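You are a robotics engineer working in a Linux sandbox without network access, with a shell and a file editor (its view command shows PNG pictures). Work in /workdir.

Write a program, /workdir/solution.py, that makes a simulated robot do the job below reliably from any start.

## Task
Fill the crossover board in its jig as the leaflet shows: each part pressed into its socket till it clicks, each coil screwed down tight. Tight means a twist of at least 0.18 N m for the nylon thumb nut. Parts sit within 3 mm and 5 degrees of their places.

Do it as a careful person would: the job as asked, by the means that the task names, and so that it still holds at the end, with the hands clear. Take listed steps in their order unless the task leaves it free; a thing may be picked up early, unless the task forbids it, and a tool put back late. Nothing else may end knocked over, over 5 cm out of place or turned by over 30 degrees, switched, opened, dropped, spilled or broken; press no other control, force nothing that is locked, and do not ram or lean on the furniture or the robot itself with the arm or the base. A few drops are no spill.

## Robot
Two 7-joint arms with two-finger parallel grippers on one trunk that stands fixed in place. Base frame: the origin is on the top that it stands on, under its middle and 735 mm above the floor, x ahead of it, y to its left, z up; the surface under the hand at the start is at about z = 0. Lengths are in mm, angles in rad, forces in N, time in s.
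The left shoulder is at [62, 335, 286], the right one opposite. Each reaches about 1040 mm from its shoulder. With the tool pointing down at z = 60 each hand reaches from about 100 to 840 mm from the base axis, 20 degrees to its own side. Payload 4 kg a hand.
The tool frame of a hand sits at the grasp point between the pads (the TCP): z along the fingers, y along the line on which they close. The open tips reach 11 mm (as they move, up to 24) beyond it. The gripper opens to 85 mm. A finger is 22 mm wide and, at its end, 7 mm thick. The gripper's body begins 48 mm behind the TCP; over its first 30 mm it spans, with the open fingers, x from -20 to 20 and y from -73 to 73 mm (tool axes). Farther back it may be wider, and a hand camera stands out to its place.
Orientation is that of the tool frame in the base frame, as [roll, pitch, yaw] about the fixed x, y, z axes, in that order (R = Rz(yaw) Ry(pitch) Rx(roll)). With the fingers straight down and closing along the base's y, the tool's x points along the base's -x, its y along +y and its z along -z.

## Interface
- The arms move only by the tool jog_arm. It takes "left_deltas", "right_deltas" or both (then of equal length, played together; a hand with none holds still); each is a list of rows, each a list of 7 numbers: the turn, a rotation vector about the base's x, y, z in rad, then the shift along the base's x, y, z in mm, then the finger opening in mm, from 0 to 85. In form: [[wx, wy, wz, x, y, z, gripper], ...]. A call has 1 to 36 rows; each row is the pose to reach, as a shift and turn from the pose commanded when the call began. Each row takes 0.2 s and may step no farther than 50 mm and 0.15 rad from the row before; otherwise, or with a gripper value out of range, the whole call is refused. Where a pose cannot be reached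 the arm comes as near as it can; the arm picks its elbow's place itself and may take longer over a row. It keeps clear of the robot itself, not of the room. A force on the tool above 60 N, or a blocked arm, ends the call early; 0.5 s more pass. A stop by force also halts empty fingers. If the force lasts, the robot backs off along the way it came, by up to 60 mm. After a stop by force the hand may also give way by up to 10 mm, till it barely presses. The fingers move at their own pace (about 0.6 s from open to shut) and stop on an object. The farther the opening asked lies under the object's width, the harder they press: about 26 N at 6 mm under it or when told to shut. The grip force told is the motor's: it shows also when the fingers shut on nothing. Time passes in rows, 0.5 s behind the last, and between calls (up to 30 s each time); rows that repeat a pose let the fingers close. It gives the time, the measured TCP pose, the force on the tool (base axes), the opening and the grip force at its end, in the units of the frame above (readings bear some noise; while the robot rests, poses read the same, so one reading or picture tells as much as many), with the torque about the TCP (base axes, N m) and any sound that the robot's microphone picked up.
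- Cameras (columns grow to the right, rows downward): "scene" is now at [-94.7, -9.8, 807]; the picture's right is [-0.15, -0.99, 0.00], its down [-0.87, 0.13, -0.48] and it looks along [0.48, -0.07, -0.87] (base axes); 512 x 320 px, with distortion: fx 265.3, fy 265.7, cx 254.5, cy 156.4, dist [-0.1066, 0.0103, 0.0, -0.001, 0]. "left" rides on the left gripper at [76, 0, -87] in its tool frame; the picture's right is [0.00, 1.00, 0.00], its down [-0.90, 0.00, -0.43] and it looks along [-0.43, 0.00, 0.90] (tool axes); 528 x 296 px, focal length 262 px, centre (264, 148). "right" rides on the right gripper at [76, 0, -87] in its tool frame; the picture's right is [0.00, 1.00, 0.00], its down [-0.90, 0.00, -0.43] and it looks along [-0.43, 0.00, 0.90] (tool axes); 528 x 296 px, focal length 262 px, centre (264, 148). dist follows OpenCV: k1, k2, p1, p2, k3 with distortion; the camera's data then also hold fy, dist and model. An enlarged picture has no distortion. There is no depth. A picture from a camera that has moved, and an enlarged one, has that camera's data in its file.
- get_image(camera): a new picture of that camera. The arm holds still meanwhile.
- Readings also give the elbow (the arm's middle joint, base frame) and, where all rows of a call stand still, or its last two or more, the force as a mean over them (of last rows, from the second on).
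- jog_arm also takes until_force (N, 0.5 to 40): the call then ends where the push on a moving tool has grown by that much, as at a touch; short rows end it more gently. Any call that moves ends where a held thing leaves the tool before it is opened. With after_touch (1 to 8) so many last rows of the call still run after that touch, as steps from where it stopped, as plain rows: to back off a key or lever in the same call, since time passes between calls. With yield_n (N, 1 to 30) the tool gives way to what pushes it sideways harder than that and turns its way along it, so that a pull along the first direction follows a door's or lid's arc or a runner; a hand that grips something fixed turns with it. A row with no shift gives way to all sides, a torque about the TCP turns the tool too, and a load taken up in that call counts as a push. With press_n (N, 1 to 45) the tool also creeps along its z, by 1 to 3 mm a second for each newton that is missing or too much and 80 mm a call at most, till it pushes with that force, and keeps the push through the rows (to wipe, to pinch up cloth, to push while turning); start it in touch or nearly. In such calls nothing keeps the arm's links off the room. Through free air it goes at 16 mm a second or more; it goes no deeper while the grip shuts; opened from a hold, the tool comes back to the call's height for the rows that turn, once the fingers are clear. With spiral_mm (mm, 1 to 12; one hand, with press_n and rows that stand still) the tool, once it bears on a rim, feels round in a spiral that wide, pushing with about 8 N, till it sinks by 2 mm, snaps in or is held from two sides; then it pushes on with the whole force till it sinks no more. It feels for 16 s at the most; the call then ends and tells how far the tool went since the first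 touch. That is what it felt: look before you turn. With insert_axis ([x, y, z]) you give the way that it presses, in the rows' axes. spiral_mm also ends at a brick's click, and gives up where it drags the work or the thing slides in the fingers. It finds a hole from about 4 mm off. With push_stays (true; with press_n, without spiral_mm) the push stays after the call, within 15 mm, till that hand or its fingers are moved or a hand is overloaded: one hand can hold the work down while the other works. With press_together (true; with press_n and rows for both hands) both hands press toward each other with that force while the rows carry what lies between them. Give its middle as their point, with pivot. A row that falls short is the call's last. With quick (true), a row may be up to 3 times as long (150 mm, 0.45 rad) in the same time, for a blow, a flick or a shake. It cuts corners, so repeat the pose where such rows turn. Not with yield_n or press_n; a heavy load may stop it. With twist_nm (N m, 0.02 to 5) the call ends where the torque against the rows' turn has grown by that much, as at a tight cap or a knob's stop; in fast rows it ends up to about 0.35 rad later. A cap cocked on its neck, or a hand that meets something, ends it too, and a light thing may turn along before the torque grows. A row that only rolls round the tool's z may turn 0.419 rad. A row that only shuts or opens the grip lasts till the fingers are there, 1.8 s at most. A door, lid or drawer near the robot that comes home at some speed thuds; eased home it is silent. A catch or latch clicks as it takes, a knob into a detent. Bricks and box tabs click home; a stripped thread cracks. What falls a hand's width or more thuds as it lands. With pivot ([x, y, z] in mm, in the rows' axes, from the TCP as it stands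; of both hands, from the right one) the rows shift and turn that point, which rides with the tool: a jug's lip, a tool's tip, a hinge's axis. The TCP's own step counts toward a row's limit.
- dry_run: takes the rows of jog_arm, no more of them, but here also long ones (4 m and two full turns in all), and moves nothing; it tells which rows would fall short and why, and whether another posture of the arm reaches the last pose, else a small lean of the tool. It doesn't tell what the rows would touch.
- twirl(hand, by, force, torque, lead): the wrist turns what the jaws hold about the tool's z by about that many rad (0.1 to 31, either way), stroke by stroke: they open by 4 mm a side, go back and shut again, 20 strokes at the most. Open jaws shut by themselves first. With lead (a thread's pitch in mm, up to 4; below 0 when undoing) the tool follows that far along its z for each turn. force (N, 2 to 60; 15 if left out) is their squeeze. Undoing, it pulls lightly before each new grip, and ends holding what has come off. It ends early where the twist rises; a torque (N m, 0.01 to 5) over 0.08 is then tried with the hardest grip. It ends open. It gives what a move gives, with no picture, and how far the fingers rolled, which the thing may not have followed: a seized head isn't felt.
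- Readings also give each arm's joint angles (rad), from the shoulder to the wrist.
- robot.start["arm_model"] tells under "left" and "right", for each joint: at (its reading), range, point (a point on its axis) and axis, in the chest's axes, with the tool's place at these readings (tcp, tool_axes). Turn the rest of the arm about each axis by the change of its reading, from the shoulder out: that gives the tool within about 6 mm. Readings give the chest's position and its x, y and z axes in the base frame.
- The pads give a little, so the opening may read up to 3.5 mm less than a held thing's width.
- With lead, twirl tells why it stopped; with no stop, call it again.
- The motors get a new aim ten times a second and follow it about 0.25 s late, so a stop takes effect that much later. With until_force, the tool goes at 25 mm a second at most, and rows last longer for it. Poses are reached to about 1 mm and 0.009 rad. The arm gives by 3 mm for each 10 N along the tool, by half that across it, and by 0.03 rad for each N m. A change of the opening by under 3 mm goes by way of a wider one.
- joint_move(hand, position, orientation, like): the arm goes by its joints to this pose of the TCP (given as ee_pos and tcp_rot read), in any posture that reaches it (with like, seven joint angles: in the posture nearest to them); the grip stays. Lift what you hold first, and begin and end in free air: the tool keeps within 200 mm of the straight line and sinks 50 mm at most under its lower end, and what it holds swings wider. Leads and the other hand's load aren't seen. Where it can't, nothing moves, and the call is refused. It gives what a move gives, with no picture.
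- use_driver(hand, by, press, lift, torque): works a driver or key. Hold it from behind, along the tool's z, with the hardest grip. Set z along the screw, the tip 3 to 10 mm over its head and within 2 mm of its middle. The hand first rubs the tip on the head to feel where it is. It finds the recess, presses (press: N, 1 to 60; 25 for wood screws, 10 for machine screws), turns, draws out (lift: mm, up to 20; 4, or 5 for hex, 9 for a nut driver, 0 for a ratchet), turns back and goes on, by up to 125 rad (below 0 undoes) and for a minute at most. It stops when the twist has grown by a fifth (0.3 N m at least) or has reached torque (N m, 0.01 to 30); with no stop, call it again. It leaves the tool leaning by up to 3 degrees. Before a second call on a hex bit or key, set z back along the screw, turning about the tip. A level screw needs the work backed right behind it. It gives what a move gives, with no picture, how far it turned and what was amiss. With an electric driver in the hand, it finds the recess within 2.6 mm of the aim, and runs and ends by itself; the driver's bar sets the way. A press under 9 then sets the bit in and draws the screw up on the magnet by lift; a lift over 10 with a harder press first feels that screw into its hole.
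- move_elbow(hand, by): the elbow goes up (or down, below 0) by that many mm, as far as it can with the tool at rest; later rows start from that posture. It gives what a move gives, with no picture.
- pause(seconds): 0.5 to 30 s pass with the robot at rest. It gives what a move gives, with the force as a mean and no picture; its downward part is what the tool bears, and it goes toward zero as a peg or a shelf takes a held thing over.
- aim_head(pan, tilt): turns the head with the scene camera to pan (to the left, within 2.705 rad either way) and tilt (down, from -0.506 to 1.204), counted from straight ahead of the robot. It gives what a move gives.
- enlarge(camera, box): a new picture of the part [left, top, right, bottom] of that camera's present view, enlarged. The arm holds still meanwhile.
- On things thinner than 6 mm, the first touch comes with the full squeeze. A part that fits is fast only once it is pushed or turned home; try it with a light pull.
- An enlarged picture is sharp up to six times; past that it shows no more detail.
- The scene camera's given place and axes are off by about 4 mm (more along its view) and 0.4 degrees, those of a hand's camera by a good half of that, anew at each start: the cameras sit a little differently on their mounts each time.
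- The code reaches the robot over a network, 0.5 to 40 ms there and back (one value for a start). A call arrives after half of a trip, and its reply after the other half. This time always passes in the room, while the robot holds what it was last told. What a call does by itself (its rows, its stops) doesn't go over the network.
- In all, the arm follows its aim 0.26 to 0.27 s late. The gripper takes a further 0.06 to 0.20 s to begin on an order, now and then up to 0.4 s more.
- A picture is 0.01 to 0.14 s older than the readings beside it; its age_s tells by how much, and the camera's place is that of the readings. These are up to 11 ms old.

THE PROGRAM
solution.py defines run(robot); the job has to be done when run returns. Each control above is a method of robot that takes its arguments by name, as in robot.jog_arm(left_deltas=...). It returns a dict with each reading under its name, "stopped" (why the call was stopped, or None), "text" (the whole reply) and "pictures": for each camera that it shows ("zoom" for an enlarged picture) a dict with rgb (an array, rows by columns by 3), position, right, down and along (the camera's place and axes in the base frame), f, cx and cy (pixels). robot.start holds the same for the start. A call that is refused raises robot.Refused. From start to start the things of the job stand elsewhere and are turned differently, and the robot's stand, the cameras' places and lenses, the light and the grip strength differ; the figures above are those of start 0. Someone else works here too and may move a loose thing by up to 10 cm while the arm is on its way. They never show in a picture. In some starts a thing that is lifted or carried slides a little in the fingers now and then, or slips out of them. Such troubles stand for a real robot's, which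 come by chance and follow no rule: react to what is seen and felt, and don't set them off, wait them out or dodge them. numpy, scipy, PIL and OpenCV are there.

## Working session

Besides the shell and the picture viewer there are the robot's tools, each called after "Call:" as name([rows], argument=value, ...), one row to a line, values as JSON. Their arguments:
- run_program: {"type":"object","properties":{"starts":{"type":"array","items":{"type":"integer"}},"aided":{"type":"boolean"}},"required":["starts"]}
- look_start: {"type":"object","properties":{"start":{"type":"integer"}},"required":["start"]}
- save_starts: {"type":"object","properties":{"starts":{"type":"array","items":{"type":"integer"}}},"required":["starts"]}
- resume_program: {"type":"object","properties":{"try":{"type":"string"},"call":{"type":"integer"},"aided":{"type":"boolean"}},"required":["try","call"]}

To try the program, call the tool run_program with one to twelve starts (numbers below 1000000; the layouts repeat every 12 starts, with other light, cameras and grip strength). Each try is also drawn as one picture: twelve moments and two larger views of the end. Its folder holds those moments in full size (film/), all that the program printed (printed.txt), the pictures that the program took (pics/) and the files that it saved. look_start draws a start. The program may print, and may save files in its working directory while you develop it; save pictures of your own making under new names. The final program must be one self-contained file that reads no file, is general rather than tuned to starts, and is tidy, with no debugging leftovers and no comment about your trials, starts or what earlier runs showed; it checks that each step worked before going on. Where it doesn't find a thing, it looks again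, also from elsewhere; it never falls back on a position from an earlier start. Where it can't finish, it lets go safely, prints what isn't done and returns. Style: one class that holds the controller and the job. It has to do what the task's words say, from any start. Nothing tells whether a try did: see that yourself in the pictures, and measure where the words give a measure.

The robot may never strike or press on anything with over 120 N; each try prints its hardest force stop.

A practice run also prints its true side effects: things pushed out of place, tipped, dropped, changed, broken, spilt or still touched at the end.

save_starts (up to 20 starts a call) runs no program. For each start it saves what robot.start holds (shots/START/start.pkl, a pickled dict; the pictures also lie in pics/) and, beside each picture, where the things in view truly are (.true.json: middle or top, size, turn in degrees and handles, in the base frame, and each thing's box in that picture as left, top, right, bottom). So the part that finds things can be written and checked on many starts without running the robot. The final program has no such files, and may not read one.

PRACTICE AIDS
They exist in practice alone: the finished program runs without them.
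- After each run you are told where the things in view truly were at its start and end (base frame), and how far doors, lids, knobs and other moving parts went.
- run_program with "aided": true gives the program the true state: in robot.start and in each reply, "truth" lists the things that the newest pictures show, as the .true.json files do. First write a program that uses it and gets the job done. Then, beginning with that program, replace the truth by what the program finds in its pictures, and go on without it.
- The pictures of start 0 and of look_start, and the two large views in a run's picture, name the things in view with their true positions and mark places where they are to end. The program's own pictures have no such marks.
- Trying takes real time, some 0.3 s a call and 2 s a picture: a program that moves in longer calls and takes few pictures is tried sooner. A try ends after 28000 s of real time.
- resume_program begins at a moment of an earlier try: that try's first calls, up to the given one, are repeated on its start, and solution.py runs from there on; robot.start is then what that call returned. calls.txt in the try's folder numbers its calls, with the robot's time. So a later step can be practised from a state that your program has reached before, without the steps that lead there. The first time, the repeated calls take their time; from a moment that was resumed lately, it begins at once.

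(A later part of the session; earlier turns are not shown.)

```bash
cd /workdir; cat src/30_plan.py src/15_arm.py; cat x2.py
```

```text
# ---------------------------------------------------------------- grips

def pinches(name, up):
    """Where fingers can close on a part that has this direction up: line, width, middle, contact points and their area."""
    kind, half = KINDS[name], KINDS[name].half

    def face(a, b, reach_a, reach_b):
        ticks = [(np.arange(n) + 0.5) * 2 * reach / n - reach for reach in (reach_a, reach_b) for n in [int(1.5 * reach)]]
        points = np.array([s * a + t * b for s, t in product(*ticks)])
        return points, 4 * reach_a * reach_b / len(points)

    if kind.is_round:
        level = unit(np.cross(Z, up)) if abs(up[2]) < 0.99 else X
        ways = [(way, 2 * half[0], 0 * Z, *face(np.cross(Z, way), Z, 3.5, half[2])) for way in turn(2, np.arange(0, 180, 15) * DEG) @ level]
    else:
        ways = [(X, 2 * half[0], 0 * Z, *face(Y, Z, half[1], half[2])), (Y, 2 * half[1], 0 * Z, *face(X, Z, half[0], half[2]))]
    if kind.pitch:
        tips = np.vstack([face(X, Y, 2.5, 2.5)[0] + side * kind.pitch / 2 * X for side in (1, -1)])
        ways.append((Z, 2 * half[2] + PIN_LENGTH, -PIN_LENGTH / 2 * Z, tips, 4.2))
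    else:
        ways.append((Z, 2 * half[2], 0 * Z, *face(X, Y, 0.7 * half[0], 0.7 * half[0])))
    return [way for way in ways if abs(way[0] @ up) < 0.56]


def grips_on(name, T):
    """Tool poses that grip a part where it lies, with the width gripped and how poor each grip is."""
    R, poses, widths, costs = T[:3, :3], [], [], []
    aside, height = (a.ravel() for a in np.meshgrid(np.arange(-21, 21.1, 1.5), (1.4, 3.5, 6, 9, 13.5)))
    for (way, width, middle, points, cell), tilt, flip in product(pinches(name, R[2]), range(-60, 61, 12), (1, -1)):
        y, centre, tip = flip * R @ way, placed(T, [middle])[0], tip_reach(width)
        z = spin(tilt * DEG * y) @ unit(y * y[2] - Z)
        x = np.cross(y, z)
        corner = 11 * abs(x[2]) + (width / 2 + 9) * abs(y[2])
        depth = (max(lowest(name, T), 0) + height + corner - centre[2] - aside * x[2]) / z[2]
        across, along = points @ R.T @ x - aside[:, None], points @ R.T @ z - depth[:, None]
        area = cell * ((np.abs(across) < 11) & (along < 0) & (along > -36)).sum(1)
        enough = 0.85 * cell * len(points) if KINDS[name].bore and not way[2] else 110
        good = area >= (0.65 * enough if KINDS[name].bore else 36)
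        poses.append(pose(centre + np.outer(aside, x) + np.outer(depth - tip, z), np.stack([x, y, z], 1))[good])
        widths.append(np.full(good.sum(), width))
        costs.append((2.5 * np.maximum(1 - area / enough, 0) * (2 if KINDS[name].bore else 1) + 1.5 * (1 + z[2]) + abs(tilt) / 100
                      + 0.015 * np.abs(aside) + 0.03 * height + 2 * abs(y[2]) + 1.5 * way[2])[good])
    return np.vstack(poses), np.concatenate(widths), np.concatenate(costs)


def backed(T, by):
    """Tool poses drawn back along their own z."""
    return shifted(T, -np.multiply.outer(by, T[:3, 2]))


def clear_of_each_other(giver, width, taker, thickness, margin):
    """Whether the taker can come in and close, and the giver can open and leave. Poses are in the part's frame."""
    tests = ((giver, width, taker, thickness), (giver, width, backed(taker, [0, 10, 25, 55]), thickness + 8),
             (taker, thickness, backed(giver, [0, 10, 25, 55]), width + 9))
    for portion, least in ((0, margin), (1, margin + 7)):
        for still, still_opening, moving, opening in tests:
            points = placed(inverse(still) @ moving, hand_skin(round(opening))[portion])
            if clearance(hand_solids(round(still_opening)), points, least + 0.1, -np.inf).min() < least:
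                return False
    return True


def takeovers(name, giver, width, margin=1.7, least_cover=6.4):
    """The deepest grips on a part's top end that keep clear of the giver's grip. Poses are in the part's frame."""
    kind, found = KINDS[name], []
    thickness, height = 2 * kind.half[1:]
    covers = np.arange(min(height - 4, 19), least_cover, -0.55)
    for roll in np.arctan2(giver[1, 1], giver[0, 1]) + np.arange(4) * 90 * DEG if kind.is_round else (0, np.pi):
        takers = pose(np.outer(height / 2 - covers + tip_reach(thickness), Z), turn(2, roll) @ axes(-Z, X))
        if clear_of_each_other(giver, width, takers[-1], thickness, margin):
            k = bisect_left(takers[:-1], True, key=lambda taker: clear_of_each_other(giver, width, taker, thickness, margin))
            found.append(Record(T=takers[k], width=thickness, cost=25 / covers[k]))
    return sorted(found, key=lambda grip: grip.cost)


def inspection_poses(giver):
    """The two poses from which a hand that has given a part away looks at it."""
    return backed(giver, 70) @ pose(np.outer([105, -105], Y))


def meeting_poses(hand, giver, taker):
    """Poses of a part at which this hand might give it to the other, for two grips in the part's frame."""
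    middle = giver[:3, 2] + taker[:3, 2]
    frame = axes(giver[:3, 2] - taker[:3, 2], middle if np.linalg.norm(middle) > 0.1 else giver[:3, 0])
    level = axes(-Y if hand == "left" else Y, -Z)
    turns = np.array([turn(2, yaw * DEG) @ turn(0, pitch * DEG) @ level @ turn(2, roll * DEG) @ frame.T
                      for yaw, pitch, roll in product((-40, -20, 0, 20, 40), (-15, 0, 15), range(-180, 180, 20))])
    turns = turns[np.maximum(turns[:, 2] @ giver[:3, 2], turns[:, 2] @ taker[:3, 2]) < 0.1]
    return pose(np.array(list(product((330, 400, 460), (-70, 0, 70), (90, 125, 170))))[:, None], turns).reshape(-1, 4, 4)


def openness(solids, places):
    """How freely a hand can get at places on the bench."""
    return sum(np.minimum(distance_to(solids, places + z * Z), enough) for z, enough in ((0, 50), (70, 100), (140, 110)))


def hopeless(name, grips):
    """Infinite for grips from which a part can't be mounted.

    These are grips on its ends, on a nut from the side, and those that hide a round part's pins from the hand's camera.
    """
    kind, poor = KINDS[name], np.abs(grips[:, 2, 1]) > 0.5
    if name == "thumb nut":
        poor |= np.abs(grips[:, 2, 2]) < 0.99
    if kind.is_round and kind.pitch:
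        poor |= (grips @ HAND_CAMERA)[:, 2, 3] > -kind.half[2] - 25
    return np.where(poor, np.inf, 0)


def flat_side(name, grips):
    """The share of the direction to the wrist, in a part's frame, that may point up when the part lies flat."""
    kind = KINDS[name]
    return -grips[..., :3, 2] * ([0, 0, 1] if kind.bore else [1, 1, 0] if kind.is_round else [0, 1, 0])


def can_lay_flat(name, grips):
    return np.linalg.norm(flat_side(name, grips), axis=-1) > 0.65


def resting_side(name, grip):
    """The direction in a part to turn up for putting it down: a flat side if the grip allows, else leaning toward one."""
    flat, wrist = flat_side(name, grip), -grip[:3, 2]
    if can_lay_flat(name, grip):
        return unit(flat)
    if np.linalg.norm(flat) < 0.2:
        flat = Z if KINDS[name].bore else grip[:3, 0]
    return unit(wrist + 0.7 * unit(flat - wrist * (flat @ wrist)))


# ---------------------------------------------------------------- the arms

def arm_of(model, chest):
    """An arm's links and axes with all joints at zero."""
    P, A = np.vstack([model["point"], model["tcp"]]) + chest, unit(model["axis"])
    R = np.array(model["tool_axes"]).T
    for i, angle in enumerate(model["at"]):
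        back = spin(-angle * A[i])
        P[i + 1:], A[i + 1:], R = (P[i + 1:] - P[i]) @ back.T + P[i], A[i + 1:] @ back.T, back @ R
    axis = np.abs(A).argmax(1)
    low, high = np.array(model["range"]).T
    upper, fore, hand = np.diff(P[[1, 3, 5, 7], 2])
    return Record(axis=axis, sign=np.sign(A[np.arange(7), axis]), base=P[0], links=np.diff(P, axis=0), tool=np.round(R),
                  low=low, high=high, shoulder=np.r_[P[0, :2], P[1, 2]], upper=upper, fore=fore, hand=hand)


def forward(arm, q):
    """The places of the joints (.., 7, 3) and the tool's pose."""
    R, places = np.eye(3), [np.broadcast_to(arm.base, q.shape[:-1] + (3,))]
    for i in range(7):
        R = R @ turn(arm.axis[i], arm.sign[i] * q[..., i])
        places.append(places[-1] + R @ arm.links[i])
    return np.stack(places[:-1], -2), pose(places[-1], R @ arm.tool)


def ball_joint(R):
    return np.stack([np.arctan2(R[..., 1, 2], R[..., 0, 2]), np.arccos(np.clip(R[..., 2, 2], -1, 1)),
                     np.arctan2(R[..., 2, 1], -R[..., 2, 0])], -1)


def backward(arm, T, swivel):
    """Joint angles for tool poses and swivels of the elbow (broadcast), and their room to the limits."""
    wrist = T[..., :3, 3] - arm.hand * T[..., :3, 2]
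    aim, a, b = wrist - arm.shoulder + np.zeros(np.shape(swivel) + (3,)), arm.upper, arm.fore
    for _ in range(3):
        way = unit(aim)
        bend = np.arccos(np.clip(((aim * aim).sum(-1) - a * a - b * b) / (2 * a * b), -1, 1))
        up = unit(Z - way * way[..., 2:])
        out = up * np.cos(swivel)[..., None] + np.cross(way, up) * np.sin(swivel)[..., None]
        lift = np.arctan2(b * np.sin(bend), a + b * np.cos(bend))[..., None]
        z, y = way * np.cos(lift) + out * np.sin(lift), np.cross(out, way)
        upper = np.stack([np.cross(y, z), y, z], -1)
        rest = np.swapaxes(upper @ turn(1, bend), -1, -2) @ T[..., :3, :3] @ arm.tool.T
        q = np.concatenate([ball_joint(upper), bend[..., None], ball_joint(rest)], -1) * arm.sign
        leans_back = np.abs(q[..., 2]) > 2
        q[leans_back, :3] = q[leans_back, :3] * [1, -1, 1] - np.pi * np.sign(q[leans_back, :3]) * [1, 0, 1]
        miss = wrist - forward(arm, q)[0][..., 5, :]
        aim = aim + miss
    room = np.minimum(q - arm.low, arm.high - q)
    room[..., 3] = np.minimum(3 * (arm.high[3] - q[..., 3]), q[..., 3] - 0.15)
    room[..., 5] = np.minimum(room[..., 5], np.abs(q[..., 5]))
    return q, np.where(np.linalg.norm(miss, axis=-1) < 4, room.min(-1), -1.0)


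def posture(arm, T):
    """Joint angles for tool poses with the elbow up, and their strain: 0 at ease, infinite out of reach."""
    q, room = backward(arm, T[..., None, :, :], np.array([0, -20, 20]) * DEG)
    strain = 6 * np.maximum(0.65 - np.maximum(room, 0), 0) ** 2 + np.maximum(np.abs(q[..., 4]) - 1.6, 0)
    return q[..., 0, :], np.where((room[..., 0] > 0.12) & (q[..., 0, 0] < POLE_BEARING), strain @ [0.5, 0.25, 0.25], np.inf)


def limb_points(places):
    """Points along the upper arm and the forearm."""
    share = np.linspace(0, 1, 7)[:, None]
    return np.concatenate([places[..., [a], :] * (1 - share) + places[..., [b], :] * share for a, b in ((1, 3), (3, 5))], -2)[..., 2:, :]


def rod(a, b, radius, excess=0.0):
    return solid(pose((a + b) / 2, axes(b - a, (0.6, 0.7, 0.4))), (radius, radius, np.linalg.norm(b - a) / 2 + excess), True)


def limb_solids(places):
    """The upper arm and the forearm."""
    return [rod(places[1], places[3], LIMB_RADIUS + 12, 45), rod(places[3], places[5], LIMB_RADIUS, 45)]


def trunk_solids(arms):
    """What stands still of the robot: the head's pole with its foot and plate, and the arms' bases."""
    return [rod(0 * Z, 42 * Z, 51), block((-110, 66), (-27, 27), (55, 92)), rod(np.r_[-6, 0, 80], np.r_[-140, 0, 650], 22)] + [
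        s for arm in arms for s in (rod(arm.base * [1, 1, 0], arm.base, 49), rod(arm.base, arm.shoulder, 57, 30))]


def other(hand):
    return HANDS[hand == "left"]


# The turns of the tool, and the lines of sight in its camera, among which a viewpoint is chosen.
LOOKING_DOWN = np.array([spin(tilt * DEG * turn(2, way * DEG) @ X) @ turn(2, yaw * DEG) @ axes(-Z, X)
                         for tilt, way in [(0, 0), *product((22, 44), range(0, 360, 45))] for yaw in range(0, 360, 30)])
SIGHT_LINES = unit(list(product((-0.38, 0, 0.38), (-0.3, -0.03), [1])))

# The ways tried between two poses: the height to rise to at both ends, and a station between (bearing, reach, height).
DETOURS = [(0, None), (90, None), (130, None), (180, None), (130, (-15, 380, 230)), (250, None), (200, (-15, 380, 230)), (330, None),
           *product((0, 140, 220), product((-20, -45, 15), (450, 320, 560), (180, 320)))]


import pickle, time, traceback, resource, os, builtins
np.set_printoptions(precision=2,suppress=True,linewidth=200)
LOG=open('log.txt','w',buffering=1)
def log(*a): builtins.print(*a,file=LOG)
def print(*a): builtins.print(*a); log('>>',*a)
def pack(v): return dict(png=cv2.imencode('.png',v.rgb)[1],f=v.f,centre=v.centre,T=v.T,blinds=[(s.T,s.half,s.is_round) for s in v.blinds])
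def dump(tag,views,**k): pickle.dump(dict(k,views=[pack(v) for v in views]),open(f"d{J.now['time']:06.1f}_{tag}.pkl",'wb'))
def delta(A,B): D=inverse(A)@B; return f"d{D[:3,3]} r{spin_of(D[:3,:3])/DEG}"
def fs(f): return f"{f.name} q{f.quality:.2f} s{f.score:.0f} c{f.colour:.2f} w{f.seen:.0f}"
_mh,_id,_judge=measure_held,identify,judge
def measure_held(name,views,tool,T,*a):
    f=_mh(name,views,tool,T,*a); log('    held',fs(f),len(views),'vs prior (tool)',tool[:3,:3].T@(f.T-T)[:3,3],tool[:3,:3].T@spin_of(f.T[:3,:3]@T[:3,:3].T)/DEG,J.err(f)); dump('held',views,name=name,tool=tool,prior=T,T=f.T,truth=J.truth); return f
def identify(views,spot,levels,taken):
    F=_id(views,spot,levels,taken); log(f"  {J.now['time']:.0f} examine",spot.colour,spot.place.round(),levels,[fs(f)+f' {f.T[:3,3].round(1)} up{f.T[2,:3].round(1)}' for f in F])
    if spot.failures or not F or min(f.quality for f in F)<.5: dump('exam',views,spot=vars(spot),fits=[vars(f) for f in F],levels=levels,truth=J.truth)
    return F
class Dbg(Job):
    t0=time.time(); counts={}; truth=None; n=0; lastviews=[]
    def err(self,f):
        if not self.truth: return ''
        c=placed(f.T,[(0,0,-3 if KINDS[f.name].pitch else 0)])[0]; d=min((c-t['centre'] for t in self.truth if 'centre' in t),key=np.linalg.norm,default=np.full(3,99))
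        return f'ERR{d}' if np.linalg.norm(d)<15 else ''
    def call(self,control,**a):
        t=time.time(); s0=self.now['time']; Dbg.n+=1
        try: r=super().call(control,**a)
        finally: c=self.counts.setdefault(control,[0,0,0]); c[0]+=1; c[1]+=time.time()-t; c[2]+=self.now['time']-s0
        extra=[x for x in r['text'].split('\n') if x and not x.startswith(('left','right','time','chest','head','truth','stops so far'))] if control in('jog_arm','twirl','joint_move','move_elbow') else []
        opts={k:v for k,v in a.items() if not k.endswith('deltas')}
        if extra or control in('joint_move','twirl') or 'press_n' in a:
            h=a.get('hand') or [k[:-7] for k in a if k.endswith('deltas')][0]
            log(f"    {self.now['time']:.0f} #{Dbg.n} {control} {h} {opts if control!='joint_move' else ''} F{r[h+'_contact_force']} p{r[h+'_ee_pos']} op{r[h+'_opening']}",[e[:170] for e in extra])
        t=r.get('truth')
        if t: Dbg.truth=t['things'] if isinstance(t,dict) else t
        return r
    def travel(self,hand,goal):
        try: return super().travel(hand,goal)
        except RuntimeError as e:
            if 'free way' in str(e): pickle.dump(dict({k:v for k,v in vars(self).items() if k not in('robot','now')},now={k:v for k,v in self.now.items() if k!='pictures'},args=(hand,goal)),open(f'way{self.now["time"]:04.0f}.pkl','wb'))
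            raise
    def close_up(self,*a):
        v=super().close_up(*a); Dbg.lastviews=Dbg.lastviews[-1:]+[v]; return v
    def pick_up(self,t,g):
        T=t.T; name=t.name; log(f"  {self.now['time']:.0f} #{Dbg.n} pick {name} {g.hand} {t.place.round()} c{g.cost:.1f} tilt{np.degrees(np.arccos(-(T@g.T)[2,2])):.0f} play{(g.opening-g.width)/2:.0f} {'XYZ'[np.abs(g.T[:3,1]).argmax()]} grip{g.T[:3,3]} z{g.T[:3,2]}")
        try: super().pick_up(t,g)
        except RuntimeError: dump('pick',Dbg.lastviews[-1:],name=name,T=T,truth=self.truth); raise
    def come_in(self,h,goal):
        try: super().come_in(h,goal)
        finally: log('    in',h,delta(goal,self.tool(h)))
    def close_on(self,h,w):
        try: super().close_on(h,w)
        finally: log('    closed',h,w,self.now[h+'_opening'],self.now[h+'_gripper_force'],self.now[h+'_contact_force'])
    def height_over(self,h,part):
        z=super().height_over(h,part); log('    height',delta(part,self.load_pose(h)),self.now[h+'_contact_force']); return z
    def has_slid(self,h):
        l=self.load[h]; s=super().has_slid(h); v=Dbg.lastviews[-1]; log('    slid',s,delta(l.seen_at,self.load_in_own_view(h,v)),'own-vs-all',delta(l.T,l.seen_at)); dump('hover',[v],name=l.name,T=self.load_pose(h),tool=self.tool(h),seen_at=l.seen_at,truth=self.truth); return s
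    def stands_out(self,h,name,part):
        z=super().stands_out(h,name,part); log('    stands_out',z,self.err(Record(name=name,T=part))); dump('seat',Dbg.lastviews[-1:],name=name,T=part,truth=self.truth); return z
    def set_aside(self,h):
        log(f"  {self.now['time']:.0f} set_aside",h,self.load[h].name); super().set_aside(h); log('    at',self.things[-1].place)
    def scan(self,p,*a):
        n=len(self.things); r=super().scan(p,*a); log(f"  {self.now['time']:.0f} scan",p.round(),[(t.colour,t.place[:2].round().tolist()) for t in self.things[n:]]); return r
    def note_spots(self,plan,p):
        cv2.imwrite(f'plan{self.now["time"]:04.0f}.jpg',plan.rgb[:,:,::-1]); return super().note_spots(plan,p)
    def save(self,tag): pickle.dump({k:v for k,v in vars(self).items() if k not in('robot','now')},open(tag,'wb'))
    def install(self,name,T):
        log(f"{self.now['time']:.0f} #{Dbg.n} real{time.time()-self.t0:.0f} INSTALL {name} {T[:3,3].round()}"); self.save(f'state{Dbg.n:04d}.pkl')
        try: super().install(name,T)
        except (RuntimeError,LookupError) as e:
            log('   ',[f.name for f in traceback.extract_tb(e.__traceback__)[1:]]); raise
        except Exception as e:
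            log(traceback.format_exc()); raise RuntimeError(f'BUG {e!r}')
    def attempt(self,a,*b,tries=6): return super().attempt(a,*b,tries=min(tries,TRIES))
    def photos(self):
        for name,x,y,a in SOCKETS:
            if 'terminal' in name and any(t.name==name and abs(placed(inverse(self.board),[t.T[:3,3]])[0,1]-y)<5 for t in self.mounted):
                p=placed(self.board,[(x,y,8)])[0]; h=self.looking_hand(p,200,35); self.park(other(h)); V=[]
                for sx in (-1,1): V.append(self.look(h,p,200,35,120,[Record(T=pose(p+200*unit(d))) for d in ((0,1,1.4),(0,-1,1.4),(-sx,0,1.4),(-sx,1,2),(-sx,-1,2),(0,0,1))]))
                dump('term',V,name=name,T=self.board@pose((x,y,8.5),turn(2,90*DEG)),truth=self.truth)
    def steps(self):
        S=super().steps(); return PICK(self,S)
TRIES=4
PHOTOS=False
def PICK(j,S): return S
def run(robot):
    global J
    J=Dbg(robot)
    try:
        J.run()
        if PHOTOS: J.photos()
    except Exception: print(traceback.format_exc())
    log({k:np.round(v).astype(int).tolist() for k,v in J.counts.items()}); print('sim',J.now['time'],'real',round(time.time()-J.t0),'cpu',round(time.process_time()),'MB',resource.getrusage(0).ru_maxrss//1000)
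```

```bash
cd /workdir; cat src/10_geometry.py src/28_parts.py
```

```text
# ---------------------------------------------------------------- poses and solids

def unit(v):
    v = np.asarray(v, float)
    return v / np.maximum(np.linalg.norm(v, axis=-1, keepdims=True), 1e-9)


def turn(axis, angle):
    """Rotation matrices about the coordinate axis 0, 1 or 2, for an angle or an array of angles."""
    c, s = np.cos(angle), np.sin(angle)
    i, j = (axis + 1) % 3, (axis + 2) % 3
    R = np.zeros(np.shape(angle) + (3, 3))
    R[..., axis, axis] = 1
    R[..., i, i], R[..., j, j], R[..., j, i], R[..., i, j] = c, c, s, -s
    return R


def spin(vector):
    return Rotation.from_rotvec(vector).as_matrix()


def spin_of(R):
    return Rotation.from_matrix(R).as_rotvec()


def axes(z, x):
    """The rotation with this z axis whose x axis is nearest to the given one."""
    z = unit(z)
    y = unit(np.cross(z, x))
    return np.stack([np.cross(y, z), y, z + 0 * y], -1)


def pose(p=(0, 0, 0), R=np.eye(3)):
    p, R = np.asarray(p, float), np.asarray(R, float)
    T = np.zeros(np.broadcast_shapes(p.shape[:-1], R.shape[:-2]) + (4, 4))
    T[..., :3, :3], T[..., :3, 3], T[..., 3, 3] = R, p, 1
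    return T


def inverse(T):
    return np.linalg.inv(T)


def placed(T, points):
    """Points (n, 3) given in the frame or frames T, in the outer frame."""
    return np.asarray(points, float) @ np.swapaxes(T[..., :3, :3], -1, -2) + T[..., None, :3, 3]


def shifted(T, by):
    return pose(T[..., :3, 3] + by, T[..., :3, :3])


def gap(A, B):
    """Distance and angle between two poses."""
    return np.linalg.norm(A[:3, 3] - B[:3, 3]), np.linalg.norm(spin_of(A[:3, :3] @ B[:3, :3].T))


def straight(A, B, step=40.0):
    """Poses along the straight way from one pose to another."""
    distance, angle = gap(A, B)
    shares = np.linspace(0, 1, int(max(distance / step, angle / 0.13)) + 2)[1:, None]
    return pose(A[:3, 3] + shares * (B - A)[:3, 3], spin(shares * spin_of(B[:3, :3] @ A[:3, :3].T)) @ A[:3, :3])


def solid(T, half, is_round=False):
    """A box, or a cylinder about its z axis."""
    return Record(T=T, half=np.asarray(half, float), is_round=is_round)


def block(x, y, z, T=np.eye(4), is_round=False):
    """The solid between these limits in the frame T."""
    limits = np.sort([x, y, z], axis=1)
    return solid(T @ pose(limits.mean(1)), (limits[:, 1] - limits[:, 0]) / 2, is_round)


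def moved(T, solids):
    return [solid(T @ s.T, s.half, s.is_round) for s in solids]


def distance_to(solids, points):
    """Signed distance from points (.., 3) to the nearest of the solids."""
    nearest = np.full(points.shape[:-1], np.inf)
    for s in solids:
        local = np.abs((points - s.T[:3, 3]) @ s.T[:3, :3])
        out = local - s.half
        if s.is_round:
            out[..., 0], out[..., 1] = np.hypot(local[..., 0], local[..., 1]) - s.half[0], -s.half[0]
        inside = np.minimum(np.maximum(np.maximum(out[..., 0], out[..., 1]), out[..., 2]), 0)
        out = np.maximum(out, 0)
        nearest = np.minimum(nearest, np.sqrt(np.einsum("...i,...i", out, out)) + inside)
    return nearest


def clearance(solids, points, enough=20.0, floor=0.0):
    """The distance from points (.., 3) to the solids and to the floor level, as far as it is less than enough."""
    result, flat = np.minimum(points[..., 2] - floor, enough), points.reshape(-1, 3)
    low, high = flat.min(0), flat.max(0)
    for s in solids:
        extent = np.abs(s.T[:3, :3]) @ s.half + enough
        if (s.T[:3, 3] - extent < high).all() and (s.T[:3, 3] + extent > low).all():
            result = np.minimum(result, distance_to([s], points))
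    return result


def skin(s, spacing):
    """Points on a solid's surface."""
    ticks = [np.linspace(-h, h, int(np.ceil(2 * h / spacing)) + 1) for h in s.half]
    grid = np.stack(np.meshgrid(*ticks), -1).reshape(-1, 3)
    grid = grid[np.isclose(np.abs(grid), s.half).any(1)]
    if s.is_round:
        grid[:, :2] = unit(grid[:, :2]) * np.abs(grid[:, :2]).max(1, keepdims=True)
    return placed(s.T, grid)


def hidden(solids, points, eye, swell=0.0):
    """Whether one of the solids stands between the eye and each point."""
    result = np.zeros(points.shape[:-1], bool)
    for s in solids:
        start = (points - s.T[:3, 3]) @ s.T[:3, :3]
        way = (eye - points) @ s.T[:3, :3] + 1e-9
        ends = (-(s.half + swell) - start) / way, (s.half + swell - start) / way
        enter, leave = np.minimum(*ends), np.maximum(*ends)
        if s.is_round:
            a, b = (way[..., :2] ** 2).sum(-1), (way * start)[..., :2].sum(-1)
            root = np.sqrt(np.maximum(b * b - a * ((start[..., :2] ** 2).sum(-1) - (s.half[0] + swell) ** 2), 0))
            enter[..., 0], leave[..., 0] = (-b - root) / a, (-b + root) / a
        result |= np.maximum(enter.max(-1), 0) < np.minimum(leave.min(-1), 1)
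    return result


def part_solids(name, T=np.eye(4)):
    """A part's body, and a slab round its pins."""
    kind = KINDS[name]
    solids = [solid(T, kind.half, kind.is_round)]
    if kind.pitch:
        w, foot = kind.pitch / 2 + 0.7, -kind.half[2]
        solids.append(block((-w, w), (-0.7, 0.7), (foot - PIN_LENGTH, foot), T))
    return solids


def tip_reach(opening):
    """How far the finger tips stand beyond the TCP."""
    return np.sqrt(57.5 ** 2 - (opening / 2 - 5.5) ** 2) - 33.3


def finger_solids(opening):
    tip, solids = tip_reach(opening), []
    for x, inner, outer, back, front in ((11, 0, 7, 37.5, 0), (7.5, 7, 13.2, 40, 6.5), (12, 0, 31, 57, 38)):
        solids += [block((-x, x), side * (opening / 2 + np.array([inner, outer])), (tip - back, tip - front))
                   for side in (1, -1)]
    return solids


def link_solids(opening):
    """The bars on which the fingers swing."""
    knuckle, corner = np.array([0, opening / 2, tip_reach(opening) - 51]), np.array([0, 56 + 0.1 * opening, -63.5 - 0.26 * opening])
    bars = ((knuckle + 24.5 * Y, corner, 14), (corner, np.array([0, 36, -80]), 14), (knuckle + [0, 6, -8], np.array([0, 13, -76]), 20))
    return [solid(pose(mirror * (a + b) / 2, axes(mirror * (b - a), X)), (width, 7, np.linalg.norm(b - a) / 2 + 6))
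            for a, b, width in bars for mirror in (X + Y + Z, X - Y + Z)]


@lru_cache(maxsize=None)
def hand_solids(opening):
    """The gripper with its cameras and the wrist, in the tool frame."""
    return finger_solids(opening) + link_solids(opening) + [
        block((-20, 20), (-28, 28), (-66, -48)),
        block((-20, 20), (-42, 42), (-100, -66)),
        block((-38, 38), (-38, 38), (-275, -100), is_round=True),
        block((-53, -30), (-17, 17), (-123, -82)),
        block((64, 100), (-14, 14), (-117, -81)),
        block((35, 70), (-6, 6), (-127, -103)),
        block((35, 80), (-46, 46), (-170, -131)),
    ]


@lru_cache(maxsize=None)
def hand_skin(opening):
    """Points on the fingers, and points on the rest of the hand."""
    solids = hand_solids(opening)
    return (np.vstack([skin(s, 5.5) for s in solids[:2]] + [skin(s, 8) for s in solids[2:4]]),
            np.vstack([skin(s, 14) for s in solids[4:8]] + [skin(s, 21) for s in solids[8:]]))


# ---------------------------------------------------------------- measuring a loose part

def names_for(colour):
    """The parts that a spot of this colour may be."""
    alike = ("white", "grey") if colour in ("white", "grey") else (colour,)
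    return [name for name, kind in KINDS.items() if kind.colour in alike]


def extent(name, way):
    """How far a part's body reaches from its middle along directions in its own frame."""
    kind, way = KINDS[name], np.abs(way)
    return np.hypot(way[..., 0], way[..., 1]) * kind.half[0] + way[..., 2] * kind.half[2] if kind.is_round else way @ kind.half


def resting_turns(name):
    """The ways in which a part can rest on a level surface."""
    kind, side, yaws = KINDS[name], turn(0, 90 * DEG), turn(2, np.arange(0, 360, 6) * DEG)
    if kind.bore:
        return [np.eye(3)[None], yaws[:30] @ side]
    if kind.is_round:
        return [np.vstack([yaws @ side @ turn(2, roll * DEG) for roll in (0, 60, 120)]), yaws[:30:3] @ side @ side]
    return [yaws @ side, yaws[:30] @ side @ side, yaws @ turn(1, 90 * DEG)]


def leaning_turns(name):
    """Turns that cover the ways in which a part can lean on something."""
    kind, side = KINDS[name], turn(0, 90 * DEG)
    leans = spin(np.vstack([tilt * DEG * turn(2, np.arange(0, 360, 360 / count) * DEG) @ X for tilt, count in ((14, 6), (30, 12), (46, 16))]))
    if kind.bore:
        return leans
    if kind.is_round:
        return np.array([turn(2, yaw * DEG) @ turn(0, tilt * DEG) for yaw in range(0, 360, 10) for tilt in (0, 25, 45, 60, 75, 105, 120, 135)])
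    return (turn(2, np.arange(0, 360, 12) * DEG)[:, None] @ np.vstack([leans @ side, np.eye(3)[None]])).reshape(-1, 3, 3)


def lowest(name, T):
    return T[2, 3] - extent(name, T[2, :3])


def free_fit(name, views, T, reaches=(3.5, 3, 2.5, 2, 1.5, 1.2, 0.9, 0.6, 0.5, 0.4)):
    """A fine fit that may tilt and rise, but not sink into the table."""
    T = fine_fit(name, views, T, (T, stiffness_of(np.eye(3), (5, 5, 5), (20, 20, 20))), reaches)
    if lowest(name, T) < -0.2:
        T = shifted(T, -lowest(name, T) * Z)
        T = fine_fit(name, views, T, (T, stiffness_of(np.eye(3), (5, 5, 0.03), (3, 3, 20))), reaches[-4:])
    return judge(name, views, T)


def best_of(fits):
    return max(fits, key=lambda fit: fit.score)


def rather(fit, rival):
    """A fit, unless its less likely rival explains the views clearly better."""
    return rival if rival.score > fit.score + 0.12 * abs(fit.score) + 4 else fit


def polished(name, views, fit):
    """The best of the level fits right round this one."""
    close = [window(view, fit.T[:3, 3], KINDS[name].half.max() + 16, 4) for view in views]
    poses = pose(fit.T[:3, 3], turn(2, np.arange(-4, 5) * DEG) @ fit.T[:3, :3])
    fits = [judge(name, views, lying_fit(name, views, T, (0.7, 0.5, 0.4))) for T in rough_fits(name, close, poses, grid_of(2.4, 0.4), 0.3, 3)]
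    return best_of([fit] + fits)


def measure(name, views, place, levels=(0,), taken=()):
    """The pose of a part near a place that explains the views best, if it rests on one of these levels."""
    coarse, fits = [window(view, place, KINDS[name].half.max() + 36, 2.2) for view in views], []
    shifts = grid_of(18, 1.5)
    shifts = shifts[(np.linalg.norm(shifts, axis=1) < 20) & ((distance_to(taken, place + shifts) > 3) | ~shifts.any(1))]
    for level, turns in product(levels, resting_turns(name)):
        poses = pose(np.r_[place[:2], level + extent(name, turns[0, 2])], turns)
        fits += [judge(name, views, lying_fit(name, views, T))
                 for T in rough_fits(name, coarse, poses, shifts, 1.0, 4 if len(turns) > 1 and not fits else 1)]
    fit = best_of(polished(name, views, fit) for fit in sorted(fits, key=lambda fit: -fit.score)[:2])
    if fit.quality < 0.08 and fit.colour < 0.5:
        return fit
    poses = pose(np.r_[fit.T[:2, 3], max(levels) + KINDS[name].half.min()], leaning_turns(name))
    shifts = grid_of(7.5, 2.5, np.arange(min(levels) - max(levels), 12, 3.5))
    starts = [fit.T] + (rough_fits(name, coarse, poses, shifts, 1.6, 8) if fit.quality < 0.72 else [])
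    return rather(fit, best_of(free_fit(name, views, T) for T in starts))


def identify(views, spot, levels, taken):
    """The parts that the views seem to show at a spot, apart from the solids already taken."""
    names, parts = names_for(spot.colour), []
    for name, kind in KINDS.items():
        if kind.colour in HUES and kind.colour != "wood" and name not in names:
            if sample(colour_map(views[0], kind.colour), project(views[0], spot.place + grid_of(12, 3))[None]).mean() > 0.25:
                names.append(name)
    for fit in sorted((measure(name, views, spot.place, levels, taken) for name in names), key=lambda fit: -fit.score):
        body = part_solids(fit.name, fit.T)[0]
        is_plausible = fit.quality > 0.27 and fit.score > 26 and fit.colour > 0.25
        if is_plausible and distance_to(taken, np.vstack([skin(body, 6), fit.T[None, :3, 3]])).min() > -3:
            parts.append(fit)
            taken = [*taken, body]
    return parts


def measure_held(name, views, tool, T):
    """A held part's pose: it may have slid and turned between the pads, and a round one about its own axis."""
    kind, R = KINDS[name], tool[:3, :3]
    stiffness = stiffness_of(R, (4, 0.1, 4), (0.4, 10, 0.4))
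    if kind.is_round:
        stiffness[3:, 3:] = stiffness_of(axes(T[:3, 2], R[:, 1]), (1, 1, 1), (10, 0.4 if kind.bore else 1, 25))[3:, 3:]
    close = [window(view, T[:3, 3], kind.half.max() + 22, 3.5) for view in views]
    poses = pose(T[:3, 3], spin(np.arange(-30, 31, 3)[:, None] * DEG * R[:, 1]) @ T[:3, :3])
    slid = rough_fits(name, close, poses, grid_of(9, 0.75)[:, [0, 2, 1]] @ R.T, 0.5, 4)

    def fitted(start, reaches=(0.9, 0.7, 0.5, 0.4, 0.3)):
        return judge(name, views, fine_fit(name, views, start, (start, stiffness), reaches))

    fit = best_of([fitted(T), fitted(T, (2, 1.5, 1.2, 0.9, 0.6, 0.4, 0.3))] + [fitted(P) for P in slid if gap(P, T)[0] < 2.5 and gap(P, T)[1] < 0.1])
    fit = rather(fit, best_of(map(fitted, slid)))
    if kind.is_round and kind.pitch:
        turned = best_of(judge(name, views, fit.T @ pose(R=turn(2, angle * DEG))) for angle in range(10, 180, 10))
        fit = fitted(turned.T) if turned.score > fit.score + 1 else fit
    return fit
```

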